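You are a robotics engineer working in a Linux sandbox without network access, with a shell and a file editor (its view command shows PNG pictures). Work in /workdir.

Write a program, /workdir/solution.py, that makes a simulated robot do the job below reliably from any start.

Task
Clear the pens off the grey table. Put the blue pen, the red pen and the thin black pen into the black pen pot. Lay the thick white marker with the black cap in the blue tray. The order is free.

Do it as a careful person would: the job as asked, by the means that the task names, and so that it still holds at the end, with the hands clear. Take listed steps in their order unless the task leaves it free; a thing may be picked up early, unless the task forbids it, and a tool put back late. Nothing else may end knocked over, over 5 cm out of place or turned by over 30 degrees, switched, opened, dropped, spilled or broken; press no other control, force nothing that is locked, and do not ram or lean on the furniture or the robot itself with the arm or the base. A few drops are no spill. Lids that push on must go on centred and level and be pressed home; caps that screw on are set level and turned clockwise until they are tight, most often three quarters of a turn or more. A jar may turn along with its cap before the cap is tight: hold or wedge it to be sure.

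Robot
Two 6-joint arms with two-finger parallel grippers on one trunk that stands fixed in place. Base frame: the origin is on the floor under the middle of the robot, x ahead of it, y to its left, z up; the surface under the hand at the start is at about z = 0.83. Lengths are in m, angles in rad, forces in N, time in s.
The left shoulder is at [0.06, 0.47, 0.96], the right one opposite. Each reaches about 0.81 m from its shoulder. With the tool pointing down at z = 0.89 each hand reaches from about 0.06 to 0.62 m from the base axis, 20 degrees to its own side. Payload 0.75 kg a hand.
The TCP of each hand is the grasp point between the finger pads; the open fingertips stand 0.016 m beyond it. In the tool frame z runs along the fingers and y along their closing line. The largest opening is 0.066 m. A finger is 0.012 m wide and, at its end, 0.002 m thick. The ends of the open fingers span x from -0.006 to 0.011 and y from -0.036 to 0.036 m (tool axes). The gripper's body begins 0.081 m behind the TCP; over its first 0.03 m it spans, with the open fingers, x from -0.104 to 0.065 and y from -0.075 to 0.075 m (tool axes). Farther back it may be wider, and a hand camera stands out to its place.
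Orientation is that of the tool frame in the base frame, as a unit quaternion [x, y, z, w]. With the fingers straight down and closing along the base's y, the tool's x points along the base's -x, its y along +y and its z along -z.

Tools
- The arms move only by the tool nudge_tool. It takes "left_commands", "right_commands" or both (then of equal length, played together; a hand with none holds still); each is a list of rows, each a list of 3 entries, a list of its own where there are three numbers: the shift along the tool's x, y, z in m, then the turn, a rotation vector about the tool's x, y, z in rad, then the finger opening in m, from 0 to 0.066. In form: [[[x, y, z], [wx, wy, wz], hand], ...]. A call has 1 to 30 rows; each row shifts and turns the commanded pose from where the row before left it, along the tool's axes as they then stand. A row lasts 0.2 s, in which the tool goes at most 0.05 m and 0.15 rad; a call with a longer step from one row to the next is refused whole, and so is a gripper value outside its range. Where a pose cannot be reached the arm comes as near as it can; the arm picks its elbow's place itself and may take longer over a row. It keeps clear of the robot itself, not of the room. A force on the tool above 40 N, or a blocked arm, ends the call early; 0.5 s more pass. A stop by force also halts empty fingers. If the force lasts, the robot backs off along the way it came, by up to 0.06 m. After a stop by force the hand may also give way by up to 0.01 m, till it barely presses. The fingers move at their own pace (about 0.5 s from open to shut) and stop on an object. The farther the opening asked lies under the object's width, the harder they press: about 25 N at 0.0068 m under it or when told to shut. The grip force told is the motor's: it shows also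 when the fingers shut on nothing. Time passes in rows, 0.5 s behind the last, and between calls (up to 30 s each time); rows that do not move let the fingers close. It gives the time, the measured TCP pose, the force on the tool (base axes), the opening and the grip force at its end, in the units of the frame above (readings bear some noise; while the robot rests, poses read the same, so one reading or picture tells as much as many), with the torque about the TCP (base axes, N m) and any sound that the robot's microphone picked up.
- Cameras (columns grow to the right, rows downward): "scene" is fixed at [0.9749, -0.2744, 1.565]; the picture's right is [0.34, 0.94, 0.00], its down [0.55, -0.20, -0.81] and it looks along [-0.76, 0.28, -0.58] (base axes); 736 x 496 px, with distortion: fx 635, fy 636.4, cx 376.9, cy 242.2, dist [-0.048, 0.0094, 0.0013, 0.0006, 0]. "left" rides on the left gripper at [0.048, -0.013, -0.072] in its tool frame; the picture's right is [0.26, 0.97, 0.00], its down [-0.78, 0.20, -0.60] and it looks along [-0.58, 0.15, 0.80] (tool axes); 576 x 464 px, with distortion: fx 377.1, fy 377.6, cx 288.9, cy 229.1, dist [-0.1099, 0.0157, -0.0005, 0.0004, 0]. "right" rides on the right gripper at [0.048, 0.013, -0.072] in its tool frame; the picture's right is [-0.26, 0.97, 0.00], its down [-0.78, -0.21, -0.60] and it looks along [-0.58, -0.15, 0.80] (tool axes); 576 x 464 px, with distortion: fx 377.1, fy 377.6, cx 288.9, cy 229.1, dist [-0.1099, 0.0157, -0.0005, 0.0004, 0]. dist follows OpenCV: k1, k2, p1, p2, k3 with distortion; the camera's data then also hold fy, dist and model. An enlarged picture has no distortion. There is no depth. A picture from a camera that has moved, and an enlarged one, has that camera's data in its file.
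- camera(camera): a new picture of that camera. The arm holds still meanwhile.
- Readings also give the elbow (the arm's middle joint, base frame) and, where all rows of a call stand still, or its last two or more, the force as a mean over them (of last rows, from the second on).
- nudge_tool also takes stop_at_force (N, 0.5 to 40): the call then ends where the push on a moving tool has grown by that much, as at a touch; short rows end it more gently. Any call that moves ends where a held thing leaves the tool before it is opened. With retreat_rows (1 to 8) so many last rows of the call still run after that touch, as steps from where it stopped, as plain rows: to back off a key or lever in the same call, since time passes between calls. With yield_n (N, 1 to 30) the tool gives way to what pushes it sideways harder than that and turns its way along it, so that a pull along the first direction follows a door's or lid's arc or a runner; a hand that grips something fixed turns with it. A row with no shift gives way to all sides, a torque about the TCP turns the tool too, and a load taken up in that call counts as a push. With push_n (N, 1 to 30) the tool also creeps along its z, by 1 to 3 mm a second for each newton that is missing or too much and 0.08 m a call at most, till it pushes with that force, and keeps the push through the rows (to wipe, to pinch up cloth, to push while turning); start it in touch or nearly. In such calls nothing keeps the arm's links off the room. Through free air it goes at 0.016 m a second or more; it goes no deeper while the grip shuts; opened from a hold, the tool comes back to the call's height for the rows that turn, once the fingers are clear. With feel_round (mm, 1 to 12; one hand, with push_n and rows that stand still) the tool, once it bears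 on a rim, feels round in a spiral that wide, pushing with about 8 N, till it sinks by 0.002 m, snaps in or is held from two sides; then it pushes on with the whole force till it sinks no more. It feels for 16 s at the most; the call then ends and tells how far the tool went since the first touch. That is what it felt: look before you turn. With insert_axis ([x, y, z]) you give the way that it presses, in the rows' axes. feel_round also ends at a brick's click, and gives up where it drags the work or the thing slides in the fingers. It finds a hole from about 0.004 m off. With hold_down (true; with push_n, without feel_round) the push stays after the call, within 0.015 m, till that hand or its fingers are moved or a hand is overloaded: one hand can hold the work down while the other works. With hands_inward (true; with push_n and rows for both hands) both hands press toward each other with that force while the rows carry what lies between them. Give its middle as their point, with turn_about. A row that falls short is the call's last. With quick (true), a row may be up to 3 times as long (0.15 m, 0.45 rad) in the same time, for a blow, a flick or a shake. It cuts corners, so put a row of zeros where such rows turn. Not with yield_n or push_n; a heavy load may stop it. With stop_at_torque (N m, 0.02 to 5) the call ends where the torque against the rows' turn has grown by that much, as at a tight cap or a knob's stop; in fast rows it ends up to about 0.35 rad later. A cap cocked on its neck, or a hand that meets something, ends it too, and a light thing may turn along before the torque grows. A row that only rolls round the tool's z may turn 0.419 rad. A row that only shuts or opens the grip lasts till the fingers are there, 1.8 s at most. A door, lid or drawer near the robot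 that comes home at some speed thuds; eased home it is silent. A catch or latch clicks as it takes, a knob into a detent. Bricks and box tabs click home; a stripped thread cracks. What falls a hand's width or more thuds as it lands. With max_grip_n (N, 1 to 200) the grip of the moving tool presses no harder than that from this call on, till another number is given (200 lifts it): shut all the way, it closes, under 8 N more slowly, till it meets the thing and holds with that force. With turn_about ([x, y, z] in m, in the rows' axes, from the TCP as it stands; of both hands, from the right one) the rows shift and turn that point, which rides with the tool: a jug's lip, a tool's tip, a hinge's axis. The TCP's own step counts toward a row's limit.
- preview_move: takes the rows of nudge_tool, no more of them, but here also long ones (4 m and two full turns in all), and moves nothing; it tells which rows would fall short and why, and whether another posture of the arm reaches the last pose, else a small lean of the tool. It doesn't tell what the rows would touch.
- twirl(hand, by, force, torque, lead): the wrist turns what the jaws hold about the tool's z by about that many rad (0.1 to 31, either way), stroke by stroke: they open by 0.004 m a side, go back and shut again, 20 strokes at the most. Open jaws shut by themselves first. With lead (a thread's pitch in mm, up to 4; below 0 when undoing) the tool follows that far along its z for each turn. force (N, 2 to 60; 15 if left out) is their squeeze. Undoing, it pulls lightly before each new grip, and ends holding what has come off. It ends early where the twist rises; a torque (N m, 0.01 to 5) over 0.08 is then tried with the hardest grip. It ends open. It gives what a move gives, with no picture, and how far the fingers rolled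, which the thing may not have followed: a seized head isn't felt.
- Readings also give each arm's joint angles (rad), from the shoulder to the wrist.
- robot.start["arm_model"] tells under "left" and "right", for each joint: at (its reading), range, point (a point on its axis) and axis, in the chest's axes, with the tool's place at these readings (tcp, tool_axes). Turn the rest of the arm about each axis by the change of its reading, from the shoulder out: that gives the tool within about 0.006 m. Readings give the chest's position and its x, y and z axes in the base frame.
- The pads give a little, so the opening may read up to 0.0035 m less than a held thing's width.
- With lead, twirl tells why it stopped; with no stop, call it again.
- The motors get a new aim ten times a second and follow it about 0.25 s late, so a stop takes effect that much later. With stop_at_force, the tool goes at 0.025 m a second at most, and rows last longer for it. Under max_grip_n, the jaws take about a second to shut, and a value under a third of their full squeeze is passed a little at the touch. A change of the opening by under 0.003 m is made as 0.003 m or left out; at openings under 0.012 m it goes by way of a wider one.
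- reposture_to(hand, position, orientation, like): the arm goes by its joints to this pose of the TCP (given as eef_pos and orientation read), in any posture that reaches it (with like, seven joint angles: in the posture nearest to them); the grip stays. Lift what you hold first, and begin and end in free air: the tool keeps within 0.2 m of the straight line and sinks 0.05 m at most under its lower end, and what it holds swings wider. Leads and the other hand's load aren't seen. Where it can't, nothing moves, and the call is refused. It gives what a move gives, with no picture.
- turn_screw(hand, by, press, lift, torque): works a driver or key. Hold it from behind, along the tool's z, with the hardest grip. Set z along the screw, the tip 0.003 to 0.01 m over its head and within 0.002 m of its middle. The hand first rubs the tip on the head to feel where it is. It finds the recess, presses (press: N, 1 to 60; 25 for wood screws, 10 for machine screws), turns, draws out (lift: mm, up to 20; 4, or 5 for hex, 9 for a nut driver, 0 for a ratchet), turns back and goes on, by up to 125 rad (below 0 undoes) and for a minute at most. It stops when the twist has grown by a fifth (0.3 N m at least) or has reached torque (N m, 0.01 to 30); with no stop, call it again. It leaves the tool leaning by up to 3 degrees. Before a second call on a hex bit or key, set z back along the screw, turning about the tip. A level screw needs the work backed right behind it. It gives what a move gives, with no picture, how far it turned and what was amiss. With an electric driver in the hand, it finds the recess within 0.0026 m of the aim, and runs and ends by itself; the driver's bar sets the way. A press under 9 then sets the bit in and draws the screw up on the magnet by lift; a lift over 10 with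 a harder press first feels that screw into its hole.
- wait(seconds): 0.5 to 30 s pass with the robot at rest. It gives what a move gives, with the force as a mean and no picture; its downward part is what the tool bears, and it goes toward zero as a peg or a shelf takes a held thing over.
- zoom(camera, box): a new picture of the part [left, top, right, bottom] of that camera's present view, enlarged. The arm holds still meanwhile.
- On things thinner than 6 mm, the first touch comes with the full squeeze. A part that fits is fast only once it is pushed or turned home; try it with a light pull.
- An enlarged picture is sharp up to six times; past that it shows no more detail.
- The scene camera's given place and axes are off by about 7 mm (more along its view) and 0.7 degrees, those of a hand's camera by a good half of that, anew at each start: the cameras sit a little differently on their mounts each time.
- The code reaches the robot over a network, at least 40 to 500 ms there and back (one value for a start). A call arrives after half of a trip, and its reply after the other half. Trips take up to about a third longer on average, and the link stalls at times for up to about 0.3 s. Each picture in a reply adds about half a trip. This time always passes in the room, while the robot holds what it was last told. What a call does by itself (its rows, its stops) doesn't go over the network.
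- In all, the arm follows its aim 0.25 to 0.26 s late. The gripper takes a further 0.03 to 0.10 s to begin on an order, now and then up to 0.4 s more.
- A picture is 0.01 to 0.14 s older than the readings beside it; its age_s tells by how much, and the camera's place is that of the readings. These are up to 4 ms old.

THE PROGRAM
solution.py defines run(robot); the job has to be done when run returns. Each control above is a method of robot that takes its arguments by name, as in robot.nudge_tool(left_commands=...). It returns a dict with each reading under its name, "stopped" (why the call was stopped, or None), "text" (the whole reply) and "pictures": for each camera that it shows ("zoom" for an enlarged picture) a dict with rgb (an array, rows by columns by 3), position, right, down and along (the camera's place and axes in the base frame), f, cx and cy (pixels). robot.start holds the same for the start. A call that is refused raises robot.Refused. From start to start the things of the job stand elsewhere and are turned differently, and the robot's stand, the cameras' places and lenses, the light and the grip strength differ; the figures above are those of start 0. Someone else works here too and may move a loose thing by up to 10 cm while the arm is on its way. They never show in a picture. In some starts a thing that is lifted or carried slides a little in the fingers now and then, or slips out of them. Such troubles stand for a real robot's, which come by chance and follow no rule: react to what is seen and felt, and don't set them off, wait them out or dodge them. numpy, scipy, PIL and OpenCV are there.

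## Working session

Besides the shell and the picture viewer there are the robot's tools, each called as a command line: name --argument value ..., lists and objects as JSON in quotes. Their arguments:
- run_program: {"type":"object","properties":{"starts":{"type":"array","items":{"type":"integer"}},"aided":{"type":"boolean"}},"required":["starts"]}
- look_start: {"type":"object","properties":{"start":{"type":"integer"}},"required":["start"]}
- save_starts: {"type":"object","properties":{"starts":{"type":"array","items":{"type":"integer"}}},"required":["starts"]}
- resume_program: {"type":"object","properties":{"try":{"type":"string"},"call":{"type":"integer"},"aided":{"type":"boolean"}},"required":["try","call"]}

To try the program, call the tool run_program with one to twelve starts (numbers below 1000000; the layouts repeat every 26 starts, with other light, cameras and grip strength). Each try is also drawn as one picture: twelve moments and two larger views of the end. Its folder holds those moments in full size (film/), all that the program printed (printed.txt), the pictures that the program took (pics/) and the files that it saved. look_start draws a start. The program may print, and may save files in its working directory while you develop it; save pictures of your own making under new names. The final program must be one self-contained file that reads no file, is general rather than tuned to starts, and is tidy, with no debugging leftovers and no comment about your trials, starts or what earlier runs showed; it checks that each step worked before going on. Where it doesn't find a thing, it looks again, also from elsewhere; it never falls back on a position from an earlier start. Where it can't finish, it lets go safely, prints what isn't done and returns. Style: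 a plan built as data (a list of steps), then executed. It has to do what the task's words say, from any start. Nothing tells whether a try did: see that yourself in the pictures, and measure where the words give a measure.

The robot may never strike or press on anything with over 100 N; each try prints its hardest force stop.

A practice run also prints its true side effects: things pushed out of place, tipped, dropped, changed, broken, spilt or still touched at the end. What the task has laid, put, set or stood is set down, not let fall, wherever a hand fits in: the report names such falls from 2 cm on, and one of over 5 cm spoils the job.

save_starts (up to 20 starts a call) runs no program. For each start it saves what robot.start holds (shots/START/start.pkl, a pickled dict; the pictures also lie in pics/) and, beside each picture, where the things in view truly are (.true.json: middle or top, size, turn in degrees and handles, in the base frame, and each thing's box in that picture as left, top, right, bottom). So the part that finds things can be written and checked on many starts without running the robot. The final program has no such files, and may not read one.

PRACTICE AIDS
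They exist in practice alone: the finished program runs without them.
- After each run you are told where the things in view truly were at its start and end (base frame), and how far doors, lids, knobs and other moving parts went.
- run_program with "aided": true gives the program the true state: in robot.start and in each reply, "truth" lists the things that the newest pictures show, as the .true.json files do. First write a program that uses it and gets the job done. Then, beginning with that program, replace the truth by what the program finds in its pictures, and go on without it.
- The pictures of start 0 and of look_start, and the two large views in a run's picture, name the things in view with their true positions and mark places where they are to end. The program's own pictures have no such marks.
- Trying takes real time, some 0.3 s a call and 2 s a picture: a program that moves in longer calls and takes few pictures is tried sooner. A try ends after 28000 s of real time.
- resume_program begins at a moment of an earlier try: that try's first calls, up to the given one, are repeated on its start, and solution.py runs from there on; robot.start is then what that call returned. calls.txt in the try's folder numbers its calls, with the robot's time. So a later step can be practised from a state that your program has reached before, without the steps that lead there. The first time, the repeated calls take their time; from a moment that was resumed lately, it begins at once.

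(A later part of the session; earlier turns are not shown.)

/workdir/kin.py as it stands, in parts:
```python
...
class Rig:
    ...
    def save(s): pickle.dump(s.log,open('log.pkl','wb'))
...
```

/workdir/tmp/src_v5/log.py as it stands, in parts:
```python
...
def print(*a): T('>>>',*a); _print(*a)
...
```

run_program --starts '[2024,2025,31415,52718,77003,104729,250007,333331,480013,612345,777777,999983]'

```text
start 2024: the program ran to its end; ended at 354 s after 259 calls; force stops 0; side effects: none; picture: runs/029_start2024/film.png
truly, at the start (base frame, m): pen middle [0.255, 0.081, 0.835], turned 55.0 degrees; pen pot middle [0.414, -0.118, 0.878], turned 170.0 degrees; pen middle [0.388, 0.082, 0.835], turned 36.0 degrees; pen middle [0.469, -0.256, 0.835], turned -58.0 degrees; marker pen middle [0.265, -0.267, 0.839], turned -50.0 degrees; blue tray top [0.281, -0.49, 0.832], turned -3.0 degrees; blue tray middle [0.281, -0.49, 0.841], turned -3.0 degrees; sponge middle [0.52, -0.59, 0.846]
truly, at the end (base frame, m): pen middle [0.41, -0.11, 0.893], turned -130.0 degrees; pen pot middle [0.412, -0.12, 0.878], turned 170.0 degrees; pen middle [0.417, -0.122, 0.896], turned -139.0 degrees; pen middle [0.426, -0.112, 0.896], turned -2.0 degrees; marker pen middle [0.276, -0.478, 0.843], turned 94.0 degrees; blue tray top [0.279, -0.489, 0.832], turned -3.0 degrees; blue tray middle [0.279, -0.489, 0.841], turned -3.0 degrees; sponge middle [0.52, -0.59, 0.846]; hex key middle [0.525, -0.68, 0.832], turned -10.0 degrees; belt switch middle [0.54, -0.785, 0.9], turned to 0.0 degrees (shut 0.0, open 60.0)
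truly, parts that move: belt switch turns from 0 (shut) to 60 (open) degrees: 0 at the start, 0 to 0 on the way, 0 at the end
Could not put the black pen into the pen pot this time: the right arm was halted: stopped in row 4 (right hand): the held thing left the tool; the commanded pose is now the measured one.
Done: the three pens stand in the pot and the marker lies in the tray.

start 2025: the program ran to its end; ended at 314 s after 238 calls; force stops 0; side effects: none; picture: runs/029_start2025/film.png
truly, at the start (base frame, m): pen middle [0.332, 0.317, 0.835], turned -96.0 degrees; pen pot middle [0.328, 0.101, 0.878], turned -16.0 degrees; pen middle [0.389, 0.292, 0.835], turned 108.0 degrees; pen middle [0.418, -0.102, 0.835], turned -9.0 degrees; marker pen middle [0.265, -0.007, 0.839], turned 149.0 degrees; blue tray top [0.326, -0.322, 0.832], turned 0.0 degrees; blank toothbrush middle [0.572, 0.247, 0.843], turned -1.0 degrees; blank pink-grip toothbrush middle [0.572, 0.171, 0.843], turned 0.0 degrees; blank green-grip toothbrush middle [0.577, 0.209, 0.843], turned 0.0 degrees; blue tray middle [0.326, -0.322, 0.841], turned 0.0 degrees; grey tray middle [0.575, 0.19, 0.841], turned -90.0 degrees; blank orange-grip toothbrush middle [0.575, 0.133, 0.843], turned -1.0 degrees
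truly, at the end (base frame, m): pen middle [0.338, 0.097, 0.892], turned -163.0 degrees; pen pot middle [0.328, 0.101, 0.878], turned -16.0 degrees; pen middle [0.327, 0.117, 0.895], turned 32.0 degrees; pen middle [0.321, 0.099, 0.893], turned 42.0 degrees; marker pen middle [0.316, -0.333, 0.844], turned 96.0 degrees; blue tray top [0.324, -0.322, 0.832], turned 0.0 degrees; blue tray middle [0.324, -0.322, 0.841], turned 0.0 degrees; belt switch middle [0.54, -0.635, 0.9], turned to 0.0 degrees (shut 0.0, open 60.0); sponge middle [0.52, -0.44, 0.846]; hex key middle [0.525, -0.53, 0.832], turned -10.0 degrees; belt speed dial middle [0.54, -0.7, 0.9], turned to 0.0 degrees (shut 0.0, open 120.0); lamp switch middle [0.54, -0.765, 0.9], turned to 60.0 degrees (shut 0.0, open 60.0)
truly, parts that move: belt switch turns from 0 (shut) to 60 (open) degrees: 0 at the start, 0 to 0 on the way, 0 at the end; belt speed dial turns from 0 (shut) to 120 (open) degrees: 0 at the start, 0 to 0 on the way, 0 at the end; lamp switch turns from 0 (shut) to 60 (open) degrees: 60 at the start, 60 to 60 on the way, 60 at the end
Could not lay the marker in the blue tray this time: the marker is no longer in front of the fingers.
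Done: the three pens stand in the pot and the marker lies in the tray.

start 31415: the program ran to its end; ended at 412 s after 229 calls; force stops 0; side effects: none; picture: runs/029_start31415/film.png
truly, at the start (base frame, m): pen middle [0.47, 0.277, 0.835], turned -79.0 degrees; pen pot middle [0.344, 0.158, 0.878], turned 72.0 degrees; pen middle [0.37, 0.401, 0.835], turned 44.0 degrees; pen middle [0.536, 0.012, 0.835], turned -40.0 degrees; marker pen middle [0.296, -0.048, 0.839], turned 32.0 degrees; blue tray top [0.499, -0.195, 0.832], turned 97.0 degrees; blue tray middle [0.499, -0.195, 0.841], turned 97.0 degrees; blank pink-grip toothbrush middle [0.622, 0.221, 0.843], turned 0.0 degrees; blank toothbrush middle [0.622, 0.297, 0.843], turned -1.0 degrees; blank green-grip toothbrush middle [0.627, 0.259, 0.843], turned 0.0 degrees; grey tray middle [0.625, 0.24, 0.841], turned -90.0 degrees; blank orange-grip toothbrush middle [0.625, 0.183, 0.843], turned -1.0 degrees
truly, at the end (base frame, m): pen middle [0.351, 0.146, 0.893], turned 174.0 degrees; pen pot middle [0.344, 0.158, 0.878], turned 72.0 degrees; pen middle [0.353, 0.164, 0.892], turned 163.0 degrees; pen middle [0.347, 0.156, 0.894], turned 169.0 degrees; marker pen middle [0.503, -0.201, 0.843], turned 11.0 degrees; blue tray top [0.499, -0.195, 0.832], turned 96.0 degrees; belt switch middle [0.59, -0.585, 0.9], turned to 0.0 degrees (shut 0.0, open 60.0); belt speed dial middle [0.59, -0.65, 0.9], turned to 0.0 degrees (shut 0.0, open 120.0); sponge middle [0.57, -0.39, 0.846]; hex key middle [0.575, -0.48, 0.832], turned -10.0 degrees; lamp switch middle [0.59, -0.715, 0.9], turned to 60.0 degrees (shut 0.0, open 60.0)
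truly, parts that move: belt switch turns from 0 (shut) to 60 (open) degrees: 0 at the start, 0 to 0 on the way, 0 at the end; belt speed dial turns from 0 (shut) to 120 (open) degrees: 0 at the start, 0 to 0 on the way, 0 at the end; lamp switch turns from 0 (shut) to 60 (open) degrees: 60 at the start, 60 to 60 on the way, 60 at the end
Done: the three pens stand in the pot and the marker lies in the tray.

start 52718: the program ran to its end; ended at 323 s after 234 calls; force stops 0; side effects: none; picture: runs/029_start52718/film.png
truly, at the start (base frame, m): pen middle [0.318, 0.312, 0.835], turned -27.0 degrees; pen pot middle [0.316, 0.064, 0.878], turned -70.0 degrees; pen middle [0.415, 0.261, 0.835], turned -91.0 degrees; pen middle [0.435, -0.149, 0.835], turned -173.0 degrees; marker pen middle [0.374, -0.066, 0.839], turned -134.0 degrees; blue tray top [0.463, -0.316, 0.832], turned 88.0 degrees; blue tray middle [0.463, -0.316, 0.841], turned 88.0 degrees; blank toothbrush middle [0.622, 0.147, 0.843], turned -1.0 degrees; blank green-grip toothbrush middle [0.627, 0.109, 0.843], turned 0.0 degrees; blank pink-grip toothbrush middle [0.622, 0.071, 0.843], turned 0.0 degrees; grey tray middle [0.625, 0.09, 0.841], turned -90.0 degrees; blank orange-grip toothbrush middle [0.625, 0.033, 0.843], turned -1.0 degrees
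truly, at the end (base frame, m): pen middle [0.32, 0.073, 0.893], turned -159.0 degrees; pen pot middle [0.316, 0.065, 0.878], turned -70.0 degrees; pen middle [0.315, 0.084, 0.895], turned -154.0 degrees; pen middle [0.316, 0.054, 0.892], turned -135.0 degrees; marker pen middle [0.464, -0.312, 0.843], turned -178.0 degrees; blue tray top [0.463, -0.316, 0.832], turned 88.0 degrees; blue tray middle [0.463, -0.316, 0.841], turned 88.0 degrees; sponge middle [0.57, -0.54, 0.846]; hex key middle [0.575, -0.63, 0.832], turned -10.0 degrees; belt switch middle [0.59, -0.735, 0.9], turned to 0.0 degrees (shut 0.0, open 60.0)
truly, parts that move: belt switch turns from 0 (shut) to 60 (open) degrees: 0 at the start, 0 to 0 on the way, 0 at the end
Done: the three pens stand in the pot and the marker lies in the tray.

start 77003: the program ran to its end; ended at 405 s after 247 calls; force stops 0; side effects: none; picture: runs/029_start77003/film.png
truly, at the start (base frame, m): pen middle [0.26, 0.139, 0.835], turned 119.0 degrees; pen pot middle [0.406, 0.029, 0.878], turned -171.0 degrees; pen middle [0.431, 0.266, 0.835], turned -162.0 degrees; pen middle [0.233, -0.155, 0.835], turned -93.0 degrees; marker pen middle [0.369, -0.172, 0.839], turned -80.0 degrees; blue tray top [0.341, -0.398, 0.832], turned 6.0 degrees; blue tray middle [0.341, -0.398, 0.841], turned 6.0 degrees; blank pink-grip toothbrush middle [0.572, 0.071, 0.843], turned 0.0 degrees; blank toothbrush middle [0.572, 0.147, 0.843], turned -1.0 degrees; blank green-grip toothbrush middle [0.577, 0.109, 0.843], turned 0.0 degrees; grey tray middle [0.575, 0.09, 0.841], turned -90.0 degrees; blank orange-grip toothbrush middle [0.575, 0.033, 0.843], turned -1.0 degrees
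truly, at the end (base frame, m): pen middle [0.41, 0.024, 0.894], turned -30.0 degrees; pen pot middle [0.405, 0.03, 0.878], turned -172.0 degrees; pen middle [0.414, 0.006, 0.902], turned -69.0 degrees; pen middle [0.419, 0.035, 0.893], turned 144.0 degrees; marker pen middle [0.345, -0.404, 0.843], turned 97.0 degrees; blue tray top [0.341, -0.398, 0.832], turned 6.0 degrees; blue tray middle [0.341, -0.398, 0.841], turned 6.0 degrees; sponge middle [0.52, -0.54, 0.846]; hex key middle [0.525, -0.63, 0.832], turned -10.0 degrees
Could not put the blue pen into the pen pot this time: the right arm was halted: stopped in row 4 (right hand): the held thing left the tool; the commanded pose is now the measured one.
Done: the three pens stand in the pot and the marker lies in the tray.

start 104729: the program ran to its end; ended at 351 s after 233 calls; force stops 0; side effects: none; picture: runs/029_start104729/film.png
truly, at the start (base frame, m): pen middle [0.347, 0.418, 0.835], turned 75.0 degrees; pen pot middle [0.26, 0.138, 0.878], turned 3.0 degrees; pen middle [0.421, 0.293, 0.835], turned 104.0 degrees; pen middle [0.375, -0.048, 0.835], turned 131.0 degrees; marker pen middle [0.223, -0.041, 0.839], turned -94.0 degrees; blue tray top [0.306, -0.305, 0.832], turned -85.0 degrees; blank pink-grip toothbrush middle [0.572, 0.171, 0.843], turned 0.0 degrees; blue tray middle [0.306, -0.305, 0.841], turned -85.0 degrees; blank orange-grip toothbrush middle [0.575, 0.133, 0.843], turned -1.0 degrees; blank green-grip toothbrush middle [0.577, 0.209, 0.843], turned 0.0 degrees; blank toothbrush middle [0.572, 0.247, 0.843], turned -1.0 degrees; grey tray middle [0.575, 0.19, 0.841], turned -90.0 degrees
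truly, at the end (base frame, m): pen middle [0.266, 0.142, 0.893], turned 29.0 degrees; pen pot middle [0.26, 0.138, 0.878], turned 3.0 degrees; pen middle [0.261, 0.152, 0.895], turned 26.0 degrees; pen middle [0.273, 0.132, 0.894], turned 34.0 degrees; marker pen middle [0.299, -0.307, 0.843], turned -176.0 degrees; blue tray top [0.306, -0.305, 0.832], turned -85.0 degrees; blue tray middle [0.306, -0.305, 0.841], turned -85.0 degrees; sponge middle [0.52, -0.44, 0.846]; belt switch middle [0.54, -0.635, 0.9], turned to 0.0 degrees (shut 0.0, open 60.0); hex key middle [0.525, -0.53, 0.832], turned -10.0 degrees; belt speed dial middle [0.54, -0.7, 0.9], turned to 0.0 degrees (shut 0.0, open 120.0); lamp switch middle [0.54, -0.765, 0.9], turned to 60.0 degrees (shut 0.0, open 60.0)
truly, parts that move: belt switch turns from 0 (shut) to 60 (open) degrees: 0 at the start, 0 to 0 on the way, 0 at the end; belt speed dial turns from 0 (shut) to 120 (open) degrees: 0 at the start, 0 to 0 on the way, 0 at the end; lamp switch turns from 0 (shut) to 60 (open) degrees: 60 at the start, 60 to 60 on the way, 60 at the end
Could not put the blue pen into the pen pot this time: the left arm was halted: stopped in row 4 (left hand): the held thing left the tool; the commanded pose is now the measured one.
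Done: the three pens stand in the pot and the marker lies in the tray.

start 250007: the program ran to its end; ended at 343 s after 239 calls; force stops 0; side effects: none; picture: runs/029_start250007/film.png
truly, at the start (base frame, m): pen middle [0.26, 0.139, 0.835], turned 119.0 degrees; pen pot middle [0.406, 0.029, 0.878], turned -171.0 degrees; pen middle [0.431, 0.266, 0.835], turned -162.0 degrees; pen middle [0.233, -0.155, 0.835], turned -93.0 degrees; marker pen middle [0.369, -0.172, 0.839], turned -80.0 degrees; blue tray top [0.341, -0.398, 0.832], turned 6.0 degrees; blue tray middle [0.341, -0.398, 0.841], turned 6.0 degrees; blank pink-grip toothbrush middle [0.572, 0.071, 0.843], turned 0.0 degrees; blank toothbrush middle [0.572, 0.147, 0.843], turned -1.0 degrees; blank green-grip toothbrush middle [0.577, 0.109, 0.843], turned 0.0 degrees; grey tray middle [0.575, 0.09, 0.841], turned -90.0 degrees; blank orange-grip toothbrush middle [0.575, 0.033, 0.843], turned -1.0 degrees
truly, at the end (base frame, m): pen middle [0.401, 0.039, 0.893], turned -120.0 degrees; pen pot middle [0.405, 0.029, 0.878], turned -171.0 degrees; pen middle [0.423, 0.012, 0.902], turned -59.0 degrees; pen middle [0.415, 0.037, 0.893], turned 159.0 degrees; marker pen middle [0.345, -0.406, 0.843], turned 94.0 degrees; blue tray top [0.341, -0.398, 0.832], turned 6.0 degrees; blue tray middle [0.341, -0.398, 0.841], turned 6.0 degrees; sponge middle [0.52, -0.54, 0.846]; hex key middle [0.525, -0.63, 0.832], turned -10.0 degrees; belt switch middle [0.54, -0.735, 0.9], turned to 0.0 degrees (shut 0.0, open 60.0)
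truly, parts that move: belt switch turns from 0 (shut) to 60 (open) degrees: 0 at the start, 0 to 0 on the way, 0 at the end; belt speed dial turns from 0 (shut) to 120 (open) degrees: 0 at the start, 0 to 0 on the way, 0 at the end
Could not put the blue pen into the pen pot this time: the blue pen is no longer in front of the fingers.
Done: the three pens stand in the pot and the marker lies in the tray.

start 333331: the program ran to its end; ended at 372 s after 240 calls; force stops 0; side effects: none; picture: runs/029_start333331/film.png
truly, at the start (base frame, m): pen middle [0.272, 0.262, 0.835], turned 93.0 degrees; pen pot middle [0.315, 0.003, 0.878], turned 150.0 degrees; pen middle [0.377, 0.175, 0.835], turned -95.0 degrees; pen middle [0.507, -0.09, 0.835], turned -93.0 degrees; marker pen middle [0.298, -0.131, 0.839], turned 143.0 degrees; blue tray top [0.338, -0.345, 0.832], turned 169.0 degrees; blue tray middle [0.338, -0.345, 0.841], turned 169.0 degrees
truly, at the end (base frame, m): pen middle [0.322, 0.0, 0.893], turned -2.0 degrees; pen pot middle [0.314, 0.003, 0.878], turned 150.0 degrees; pen middle [0.321, -0.011, 0.893], turned 176.0 degrees; pen middle [0.334, 0.014, 0.901], turned 21.0 degrees; marker pen middle [0.342, -0.348, 0.843], turned 78.0 degrees; blue tray top [0.337, -0.345, 0.832], turned 169.0 degrees; blue tray middle [0.337, -0.345, 0.841], turned 169.0 degrees; sponge middle [0.57, -0.54, 0.846]; hex key middle [0.575, -0.63, 0.832], turned -10.0 degrees; belt switch middle [0.59, -0.735, 0.9], turned to 0.0 degrees (shut 0.0, open 60.0)
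truly, parts that move: belt switch turns from 0 (shut) to 60 (open) degrees: 0 at the start, 0 to 0 on the way, 0 at the end
Could not lay the marker in the blue tray this time: the marker is no longer in front of the fingers.
Done: the three pens stand in the pot and the marker lies in the tray.

start 480013: the program ran to its end; ended at 299 s after 231 calls; force stops 0; side effects: none; picture: runs/029_start480013/film.png
truly, at the start (base frame, m): pen middle [0.347, 0.418, 0.835], turned 75.0 degrees; pen pot middle [0.26, 0.138, 0.878], turned 3.0 degrees; pen middle [0.421, 0.293, 0.835], turned 104.0 degrees; pen middle [0.375, -0.048, 0.835], turned 131.0 degrees; marker pen middle [0.223, -0.041, 0.839], turned -94.0 degrees; blue tray top [0.306, -0.305, 0.832], turned -85.0 degrees; blue tray middle [0.306, -0.305, 0.841], turned -85.0 degrees; blank pink-grip toothbrush middle [0.572, 0.171, 0.843], turned 0.0 degrees; blank toothbrush middle [0.572, 0.247, 0.843], turned -1.0 degrees; blank green-grip toothbrush middle [0.577, 0.209, 0.843], turned 0.0 degrees; blank orange-grip toothbrush middle [0.575, 0.133, 0.843], turned -1.0 degrees; grey tray middle [0.575, 0.19, 0.841], turned -90.0 degrees
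truly, at the end (base frame, m): pen middle [0.263, 0.143, 0.894], turned -176.0 degrees; pen pot middle [0.26, 0.138, 0.878], turned 3.0 degrees; pen middle [0.268, 0.152, 0.894], turned 3.0 degrees; pen middle [0.269, 0.131, 0.893], turned 10.0 degrees; marker pen middle [0.297, -0.309, 0.843], turned -175.0 degrees; blue tray top [0.306, -0.305, 0.832], turned -85.0 degrees; blue tray middle [0.306, -0.305, 0.841], turned -85.0 degrees; sponge middle [0.52, -0.44, 0.846]; belt switch middle [0.54, -0.635, 0.9], turned to 0.0 degrees (shut 0.0, open 60.0); hex key middle [0.525, -0.53, 0.832], turned -10.0 degrees; belt speed dial middle [0.54, -0.7, 0.9], turned to 0.0 degrees (shut 0.0, open 120.0); lamp switch middle [0.54, -0.765, 0.9], turned to 60.0 degrees (shut 0.0, open 60.0)
truly, parts that move: belt switch turns from 0 (shut) to 60 (open) degrees: 0 at the start, 0 to 0 on the way, 0 at the end; belt speed dial turns from 0 (shut) to 120 (open) degrees: 0 at the start, 0 to 0 on the way, 0 at the end; lamp switch turns from 0 (shut) to 60 (open) degrees: 60 at the start, 60 to 60 on the way, 60 at the end
Beginning again with the black pen: the pen doesn't go into the pot.
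Done: the three pens stand in the pot and the marker lies in the tray.

start 612345: the program ran to its end; ended at 331 s after 231 calls; force stops 0; side effects: none; picture: runs/029_start612345/film.png
truly, at the start (base frame, m): pen middle [0.303, 0.203, 0.835], turned -85.0 degrees; pen pot middle [0.303, 0.003, 0.878], turned 178.0 degrees; pen middle [0.415, 0.161, 0.835], turned -69.0 degrees; pen middle [0.501, -0.194, 0.835], turned 138.0 degrees; marker pen middle [0.422, -0.054, 0.839], turned -88.0 degrees; blue tray top [0.363, -0.402, 0.832], turned 53.0 degrees; blue tray middle [0.363, -0.402, 0.841], turned 53.0 degrees; blank pink-grip toothbrush middle [0.622, 0.071, 0.843], turned 0.0 degrees; blank toothbrush middle [0.622, 0.147, 0.843], turned -1.0 degrees; blank orange-grip toothbrush middle [0.625, 0.033, 0.843], turned -1.0 degrees; blank green-grip toothbrush middle [0.627, 0.109, 0.843], turned 0.0 degrees; grey tray middle [0.625, 0.09, 0.841], turned -90.0 degrees
truly, at the end (base frame, m): pen middle [0.308, 0.015, 0.894], turned -178.0 degrees; pen pot middle [0.302, 0.003, 0.878], turned 178.0 degrees; pen middle [0.312, -0.009, 0.893], turned -172.0 degrees; pen middle [0.31, 0.002, 0.892], turned 5.0 degrees; marker pen middle [0.36, -0.398, 0.843], turned -41.0 degrees; blue tray top [0.363, -0.402, 0.832], turned 52.0 degrees; blue tray middle [0.363, -0.402, 0.841], turned 52.0 degrees; sponge middle [0.57, -0.54, 0.846]; hex key middle [0.575, -0.63, 0.832], turned -10.0 degrees; belt switch middle [0.59, -0.735, 0.9], turned to 0.0 degrees (shut 0.0, open 60.0)
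truly, parts that move: belt switch turns from 0 (shut) to 60 (open) degrees: 0 at the start, 0 to 0 on the way, 0 at the end
Done: the three pens stand in the pot and the marker lies in the tray.

start 777777: the program ran to its end; ended at 338 s after 217 calls; force stops 0; side effects: none; picture: runs/029_start777777/film.png
truly, at the start (base frame, m): pen middle [0.327, 0.347, 0.835], turned -146.0 degrees; pen pot middle [0.263, 0.005, 0.878], turned 13.0 degrees; pen middle [0.289, 0.202, 0.835], turned -82.0 degrees; pen middle [0.365, -0.197, 0.835], turned -61.0 degrees; marker pen middle [0.237, -0.131, 0.839], turned -131.0 degrees; blue tray top [0.288, -0.406, 0.832], turned 88.0 degrees; sponge middle [0.52, -0.49, 0.846]; blue tray middle [0.288, -0.406, 0.841], turned 88.0 degrees; hex key middle [0.525, -0.58, 0.832], turned -10.0 degrees; blank pink-grip toothbrush middle [0.572, 0.121, 0.843], turned 0.0 degrees; blank orange-grip toothbrush middle [0.575, 0.083, 0.843], turned -1.0 degrees; blank green-grip toothbrush middle [0.577, 0.159, 0.843], turned 0.0 degrees; grey tray middle [0.575, 0.14, 0.841], turned -90.0 degrees; blank toothbrush middle [0.572, 0.197, 0.843], turned -1.0 degrees
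truly, at the end (base frame, m): pen middle [0.264, -0.006, 0.893], turned -121.0 degrees; pen pot middle [0.263, 0.005, 0.878], turned 13.0 degrees; pen middle [0.271, -0.019, 0.903], turned 141.0 degrees; pen middle [0.272, 0.011, 0.892], turned 3.0 degrees; marker pen middle [0.282, -0.405, 0.843], turned 175.0 degrees; blue tray top [0.288, -0.406, 0.832], turned 88.0 degrees; blue tray middle [0.288, -0.406, 0.841], turned 88.0 degrees; sponge middle [0.52, -0.49, 0.846]; belt switch middle [0.54, -0.685, 0.9], turned to 0.0 degrees (shut 0.0, open 60.0); hex key middle [0.525, -0.58, 0.832], turned -10.0 degrees; belt speed dial middle [0.54, -0.75, 0.9], turned to 0.0 degrees (shut 0.0, open 120.0)
truly, parts that move: belt switch turns from 0 (shut) to 60 (open) degrees: 0 at the start, 0 to 0 on the way, 0 at the end; belt speed dial turns from 0 (shut) to 120 (open) degrees: 0 at the start, 0 to 0 on the way, 0 at the end
Done: the three pens stand in the pot and the marker lies in the tray.

start 999983: the program ran to its end; ended at 282 s after 217 calls; force stops 0; side effects: none; picture: runs/029_start999983/film.png
truly, at the start (base frame, m): pen middle [0.332, 0.317, 0.835], turned -96.0 degrees; pen pot middle [0.328, 0.101, 0.878], turned -16.0 degrees; pen middle [0.389, 0.292, 0.835], turned 108.0 degrees; pen middle [0.418, -0.102, 0.835], turned -9.0 degrees; marker pen middle [0.265, -0.007, 0.839], turned 149.0 degrees; blue tray top [0.326, -0.322, 0.832], turned 0.0 degrees; blue tray middle [0.326, -0.322, 0.841], turned 0.0 degrees; blank pink-grip toothbrush middle [0.572, 0.171, 0.843], turned 0.0 degrees; blank toothbrush middle [0.572, 0.247, 0.843], turned -1.0 degrees; blank green-grip toothbrush middle [0.577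, 0.209, 0.843], turned 0.0 degrees; grey tray middle [0.575, 0.19, 0.841], turned -90.0 degrees; blank orange-grip toothbrush middle [0.575, 0.133, 0.843], turned -1.0 degrees
truly, at the end (base frame, m): pen middle [0.339, 0.111, 0.893], turned 170.0 degrees; pen pot middle [0.329, 0.101, 0.878], turned -16.0 degrees; pen middle [0.338, 0.09, 0.893], turned 3.0 degrees; pen middle [0.303, 0.102, 0.903], turned 4.0 degrees; marker pen middle [0.32, -0.342, 0.843], turned -83.0 degrees; blue tray top [0.324, -0.322, 0.832], turned 0.0 degrees; blue tray middle [0.324, -0.322, 0.841], turned 0.0 degrees; belt switch middle [0.54, -0.635, 0.9], turned to 0.0 degrees (shut 0.0, open 60.0); sponge middle [0.52, -0.44, 0.846]; hex key middle [0.525, -0.53, 0.832], turned -10.0 degrees; belt speed dial middle [0.54, -0.7, 0.9], turned to 0.0 degrees (shut 0.0, open 120.0); lamp switch middle [0.54, -0.765, 0.9], turned to 60.0 degrees (shut 0.0, open 60.0)
truly, parts that move: belt switch turns from 0 (shut) to 60 (open) degrees: 0 at the start, 0 to 0 on the way, 0 at the end; belt speed dial turns from 0 (shut) to 120 (open) degrees: 0 at the start, 0 to 0 on the way, 0 at the end; lamp switch turns from 0 (shut) to 60 (open) degrees: 60 at the start, 60 to 60 on the way, 60 at the end
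Done: the three pens stand in the pot and the marker lies in the tray.
```

```bash
cd /workdir && md5sum solution.py && md5sum runs/02[789]_*/solution.py | cut -d' ' -f1 | sort | uniq -c && python3 - <<'EOF'
import glob,collections,re
from PIL import Image, ImageDraw
D=sorted(glob.glob('runs/02[789]_*')); c=collections.Counter(); t=collections.defaultdict(set)
W=Image.new('RGB',(6*320,6*216))
for i,d in enumerate(D):
    for l in open(d+'/printed.txt'):
        for key in ('left the tool','not between','no longer in front','not where it was seen',"doesn't go",'Done:','Not done'):
            if key in l: c[key]+=1; t[key].add(d[14:])
        if not any(k in l for k in ('left the tool','not between','no longer in front','not where it was seen',"doesn't go",'Done:')) and l.strip(): print('other',d,l)
    B=Image.open(sorted(glob.glob(d+'/film/*.png'))[-1]).convert('RGB').point(lambda v:min(255,int(255*(v/255)**.75))); B.thumbnail((320,216))
    ImageDraw.Draw(B).text((3,3),d[14:],fill='yellow'); W.paste(B,(i%6*320,i//6*216))
W.save('tmp/s.png')
for k in c: print(k,c[k],len(t[k]),sorted(t[k]) if k!='Done:' else '')
print('tries with a lost pen',len(t['left the tool']|t['not between']))
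EOF
grep -h -E "left the tool|not between" runs/02[789]_*/printed.txt | grep -c marker
```

```text
032a7cde739dcaa91c24ccffc1c39e6e  solution.py
     36 032a7cde739dcaa91c24ccffc1c39e6e
Done: 36 36 
no longer in front 11 11 ['2003', '2007', '2008', '2010', '2011', '2013', '2015', '2023', '2025', '250007', '333331']
left the tool 14 10 ['104729', '2003', '2006', '2010', '2011', '2014', '2021', '2023', '2024', '77003']
doesn't go 5 3 ['2010', '2022', '480013']
not where it was seen 1 1 ['2022']
not between 1 1 ['2022']
tries with a lost pen 11
0
```

View /workdir/tmp/s.png

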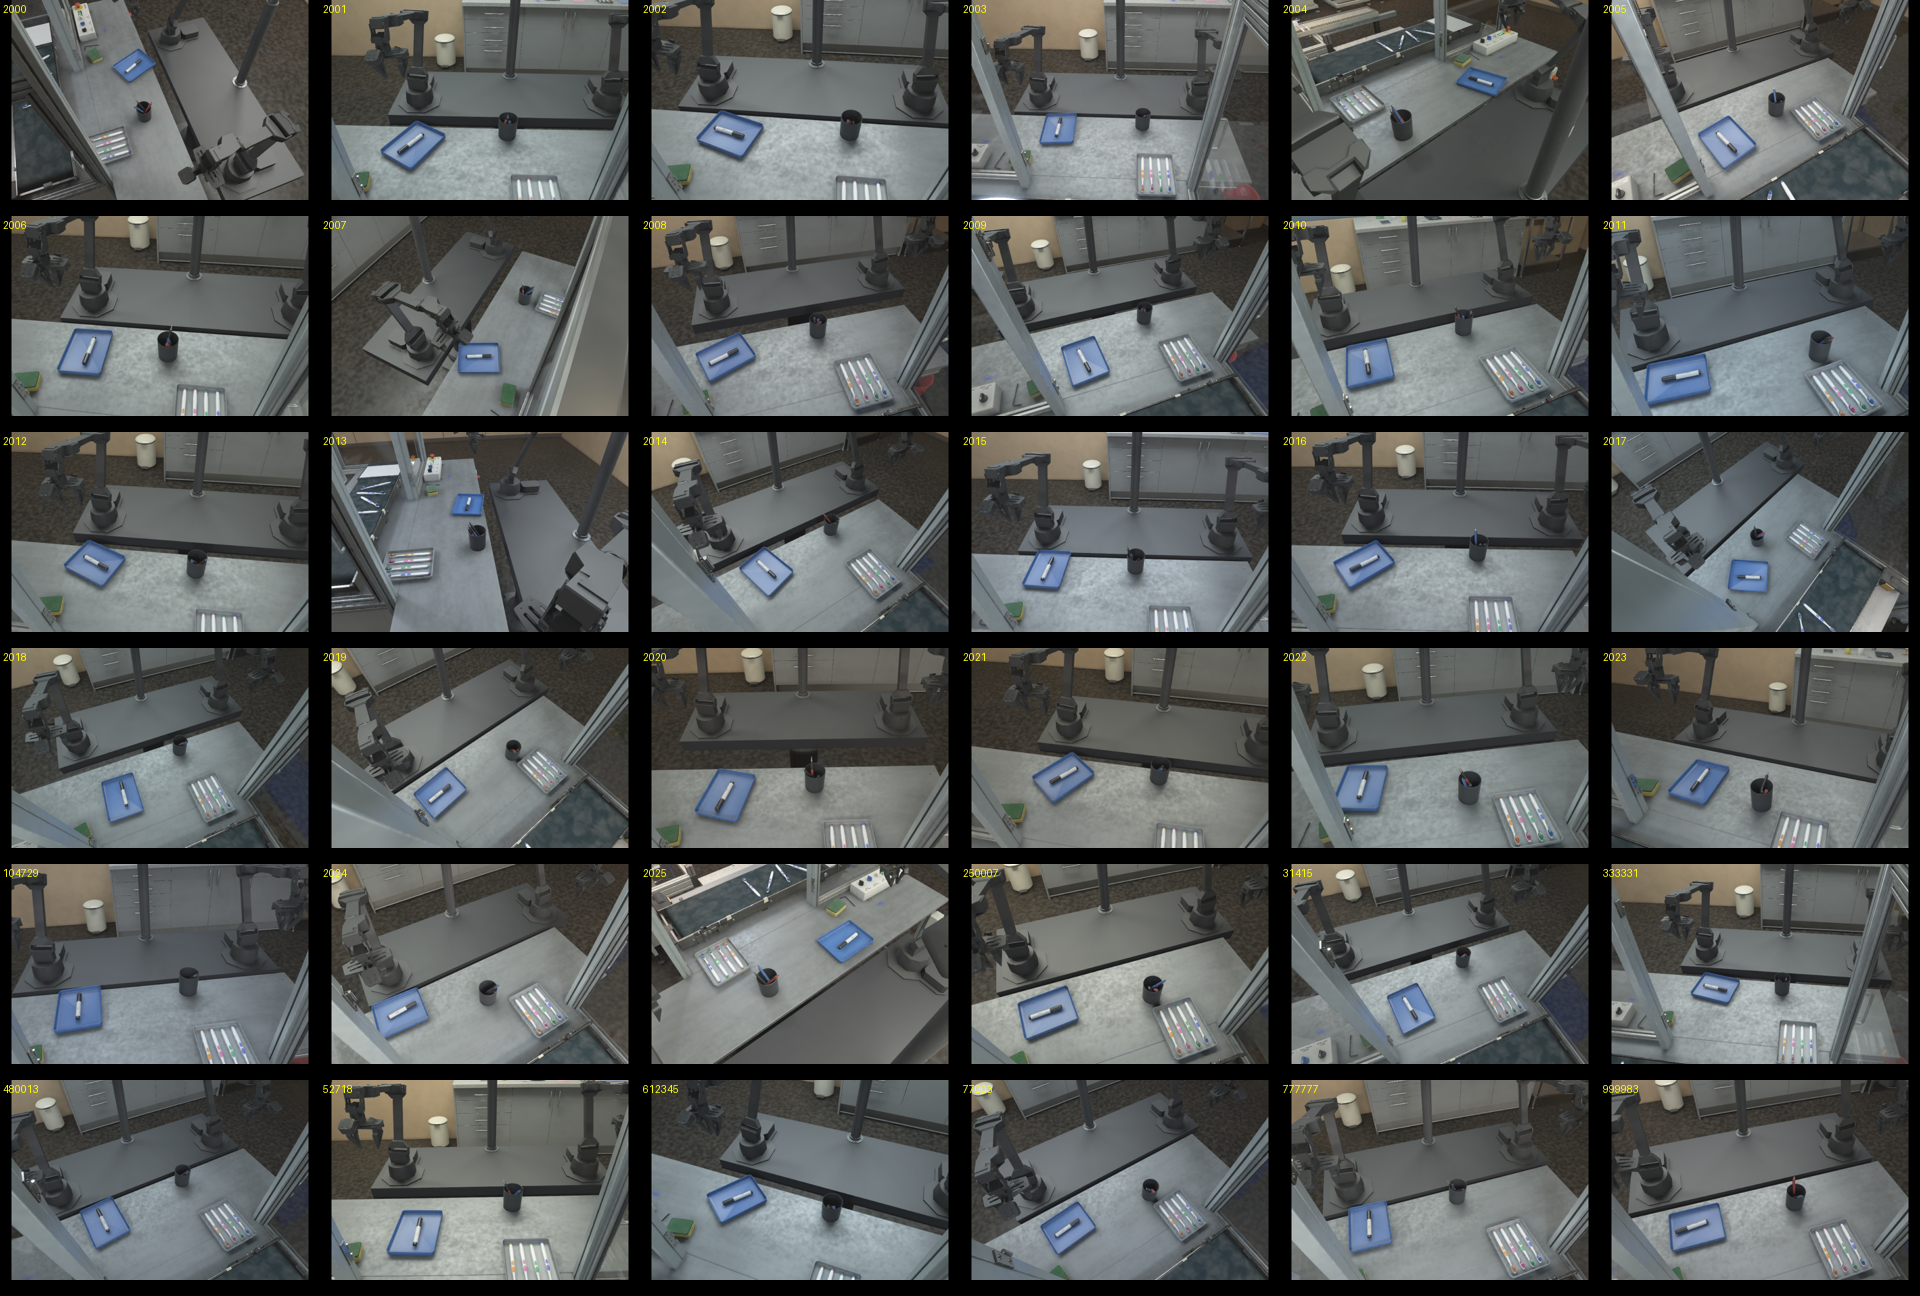

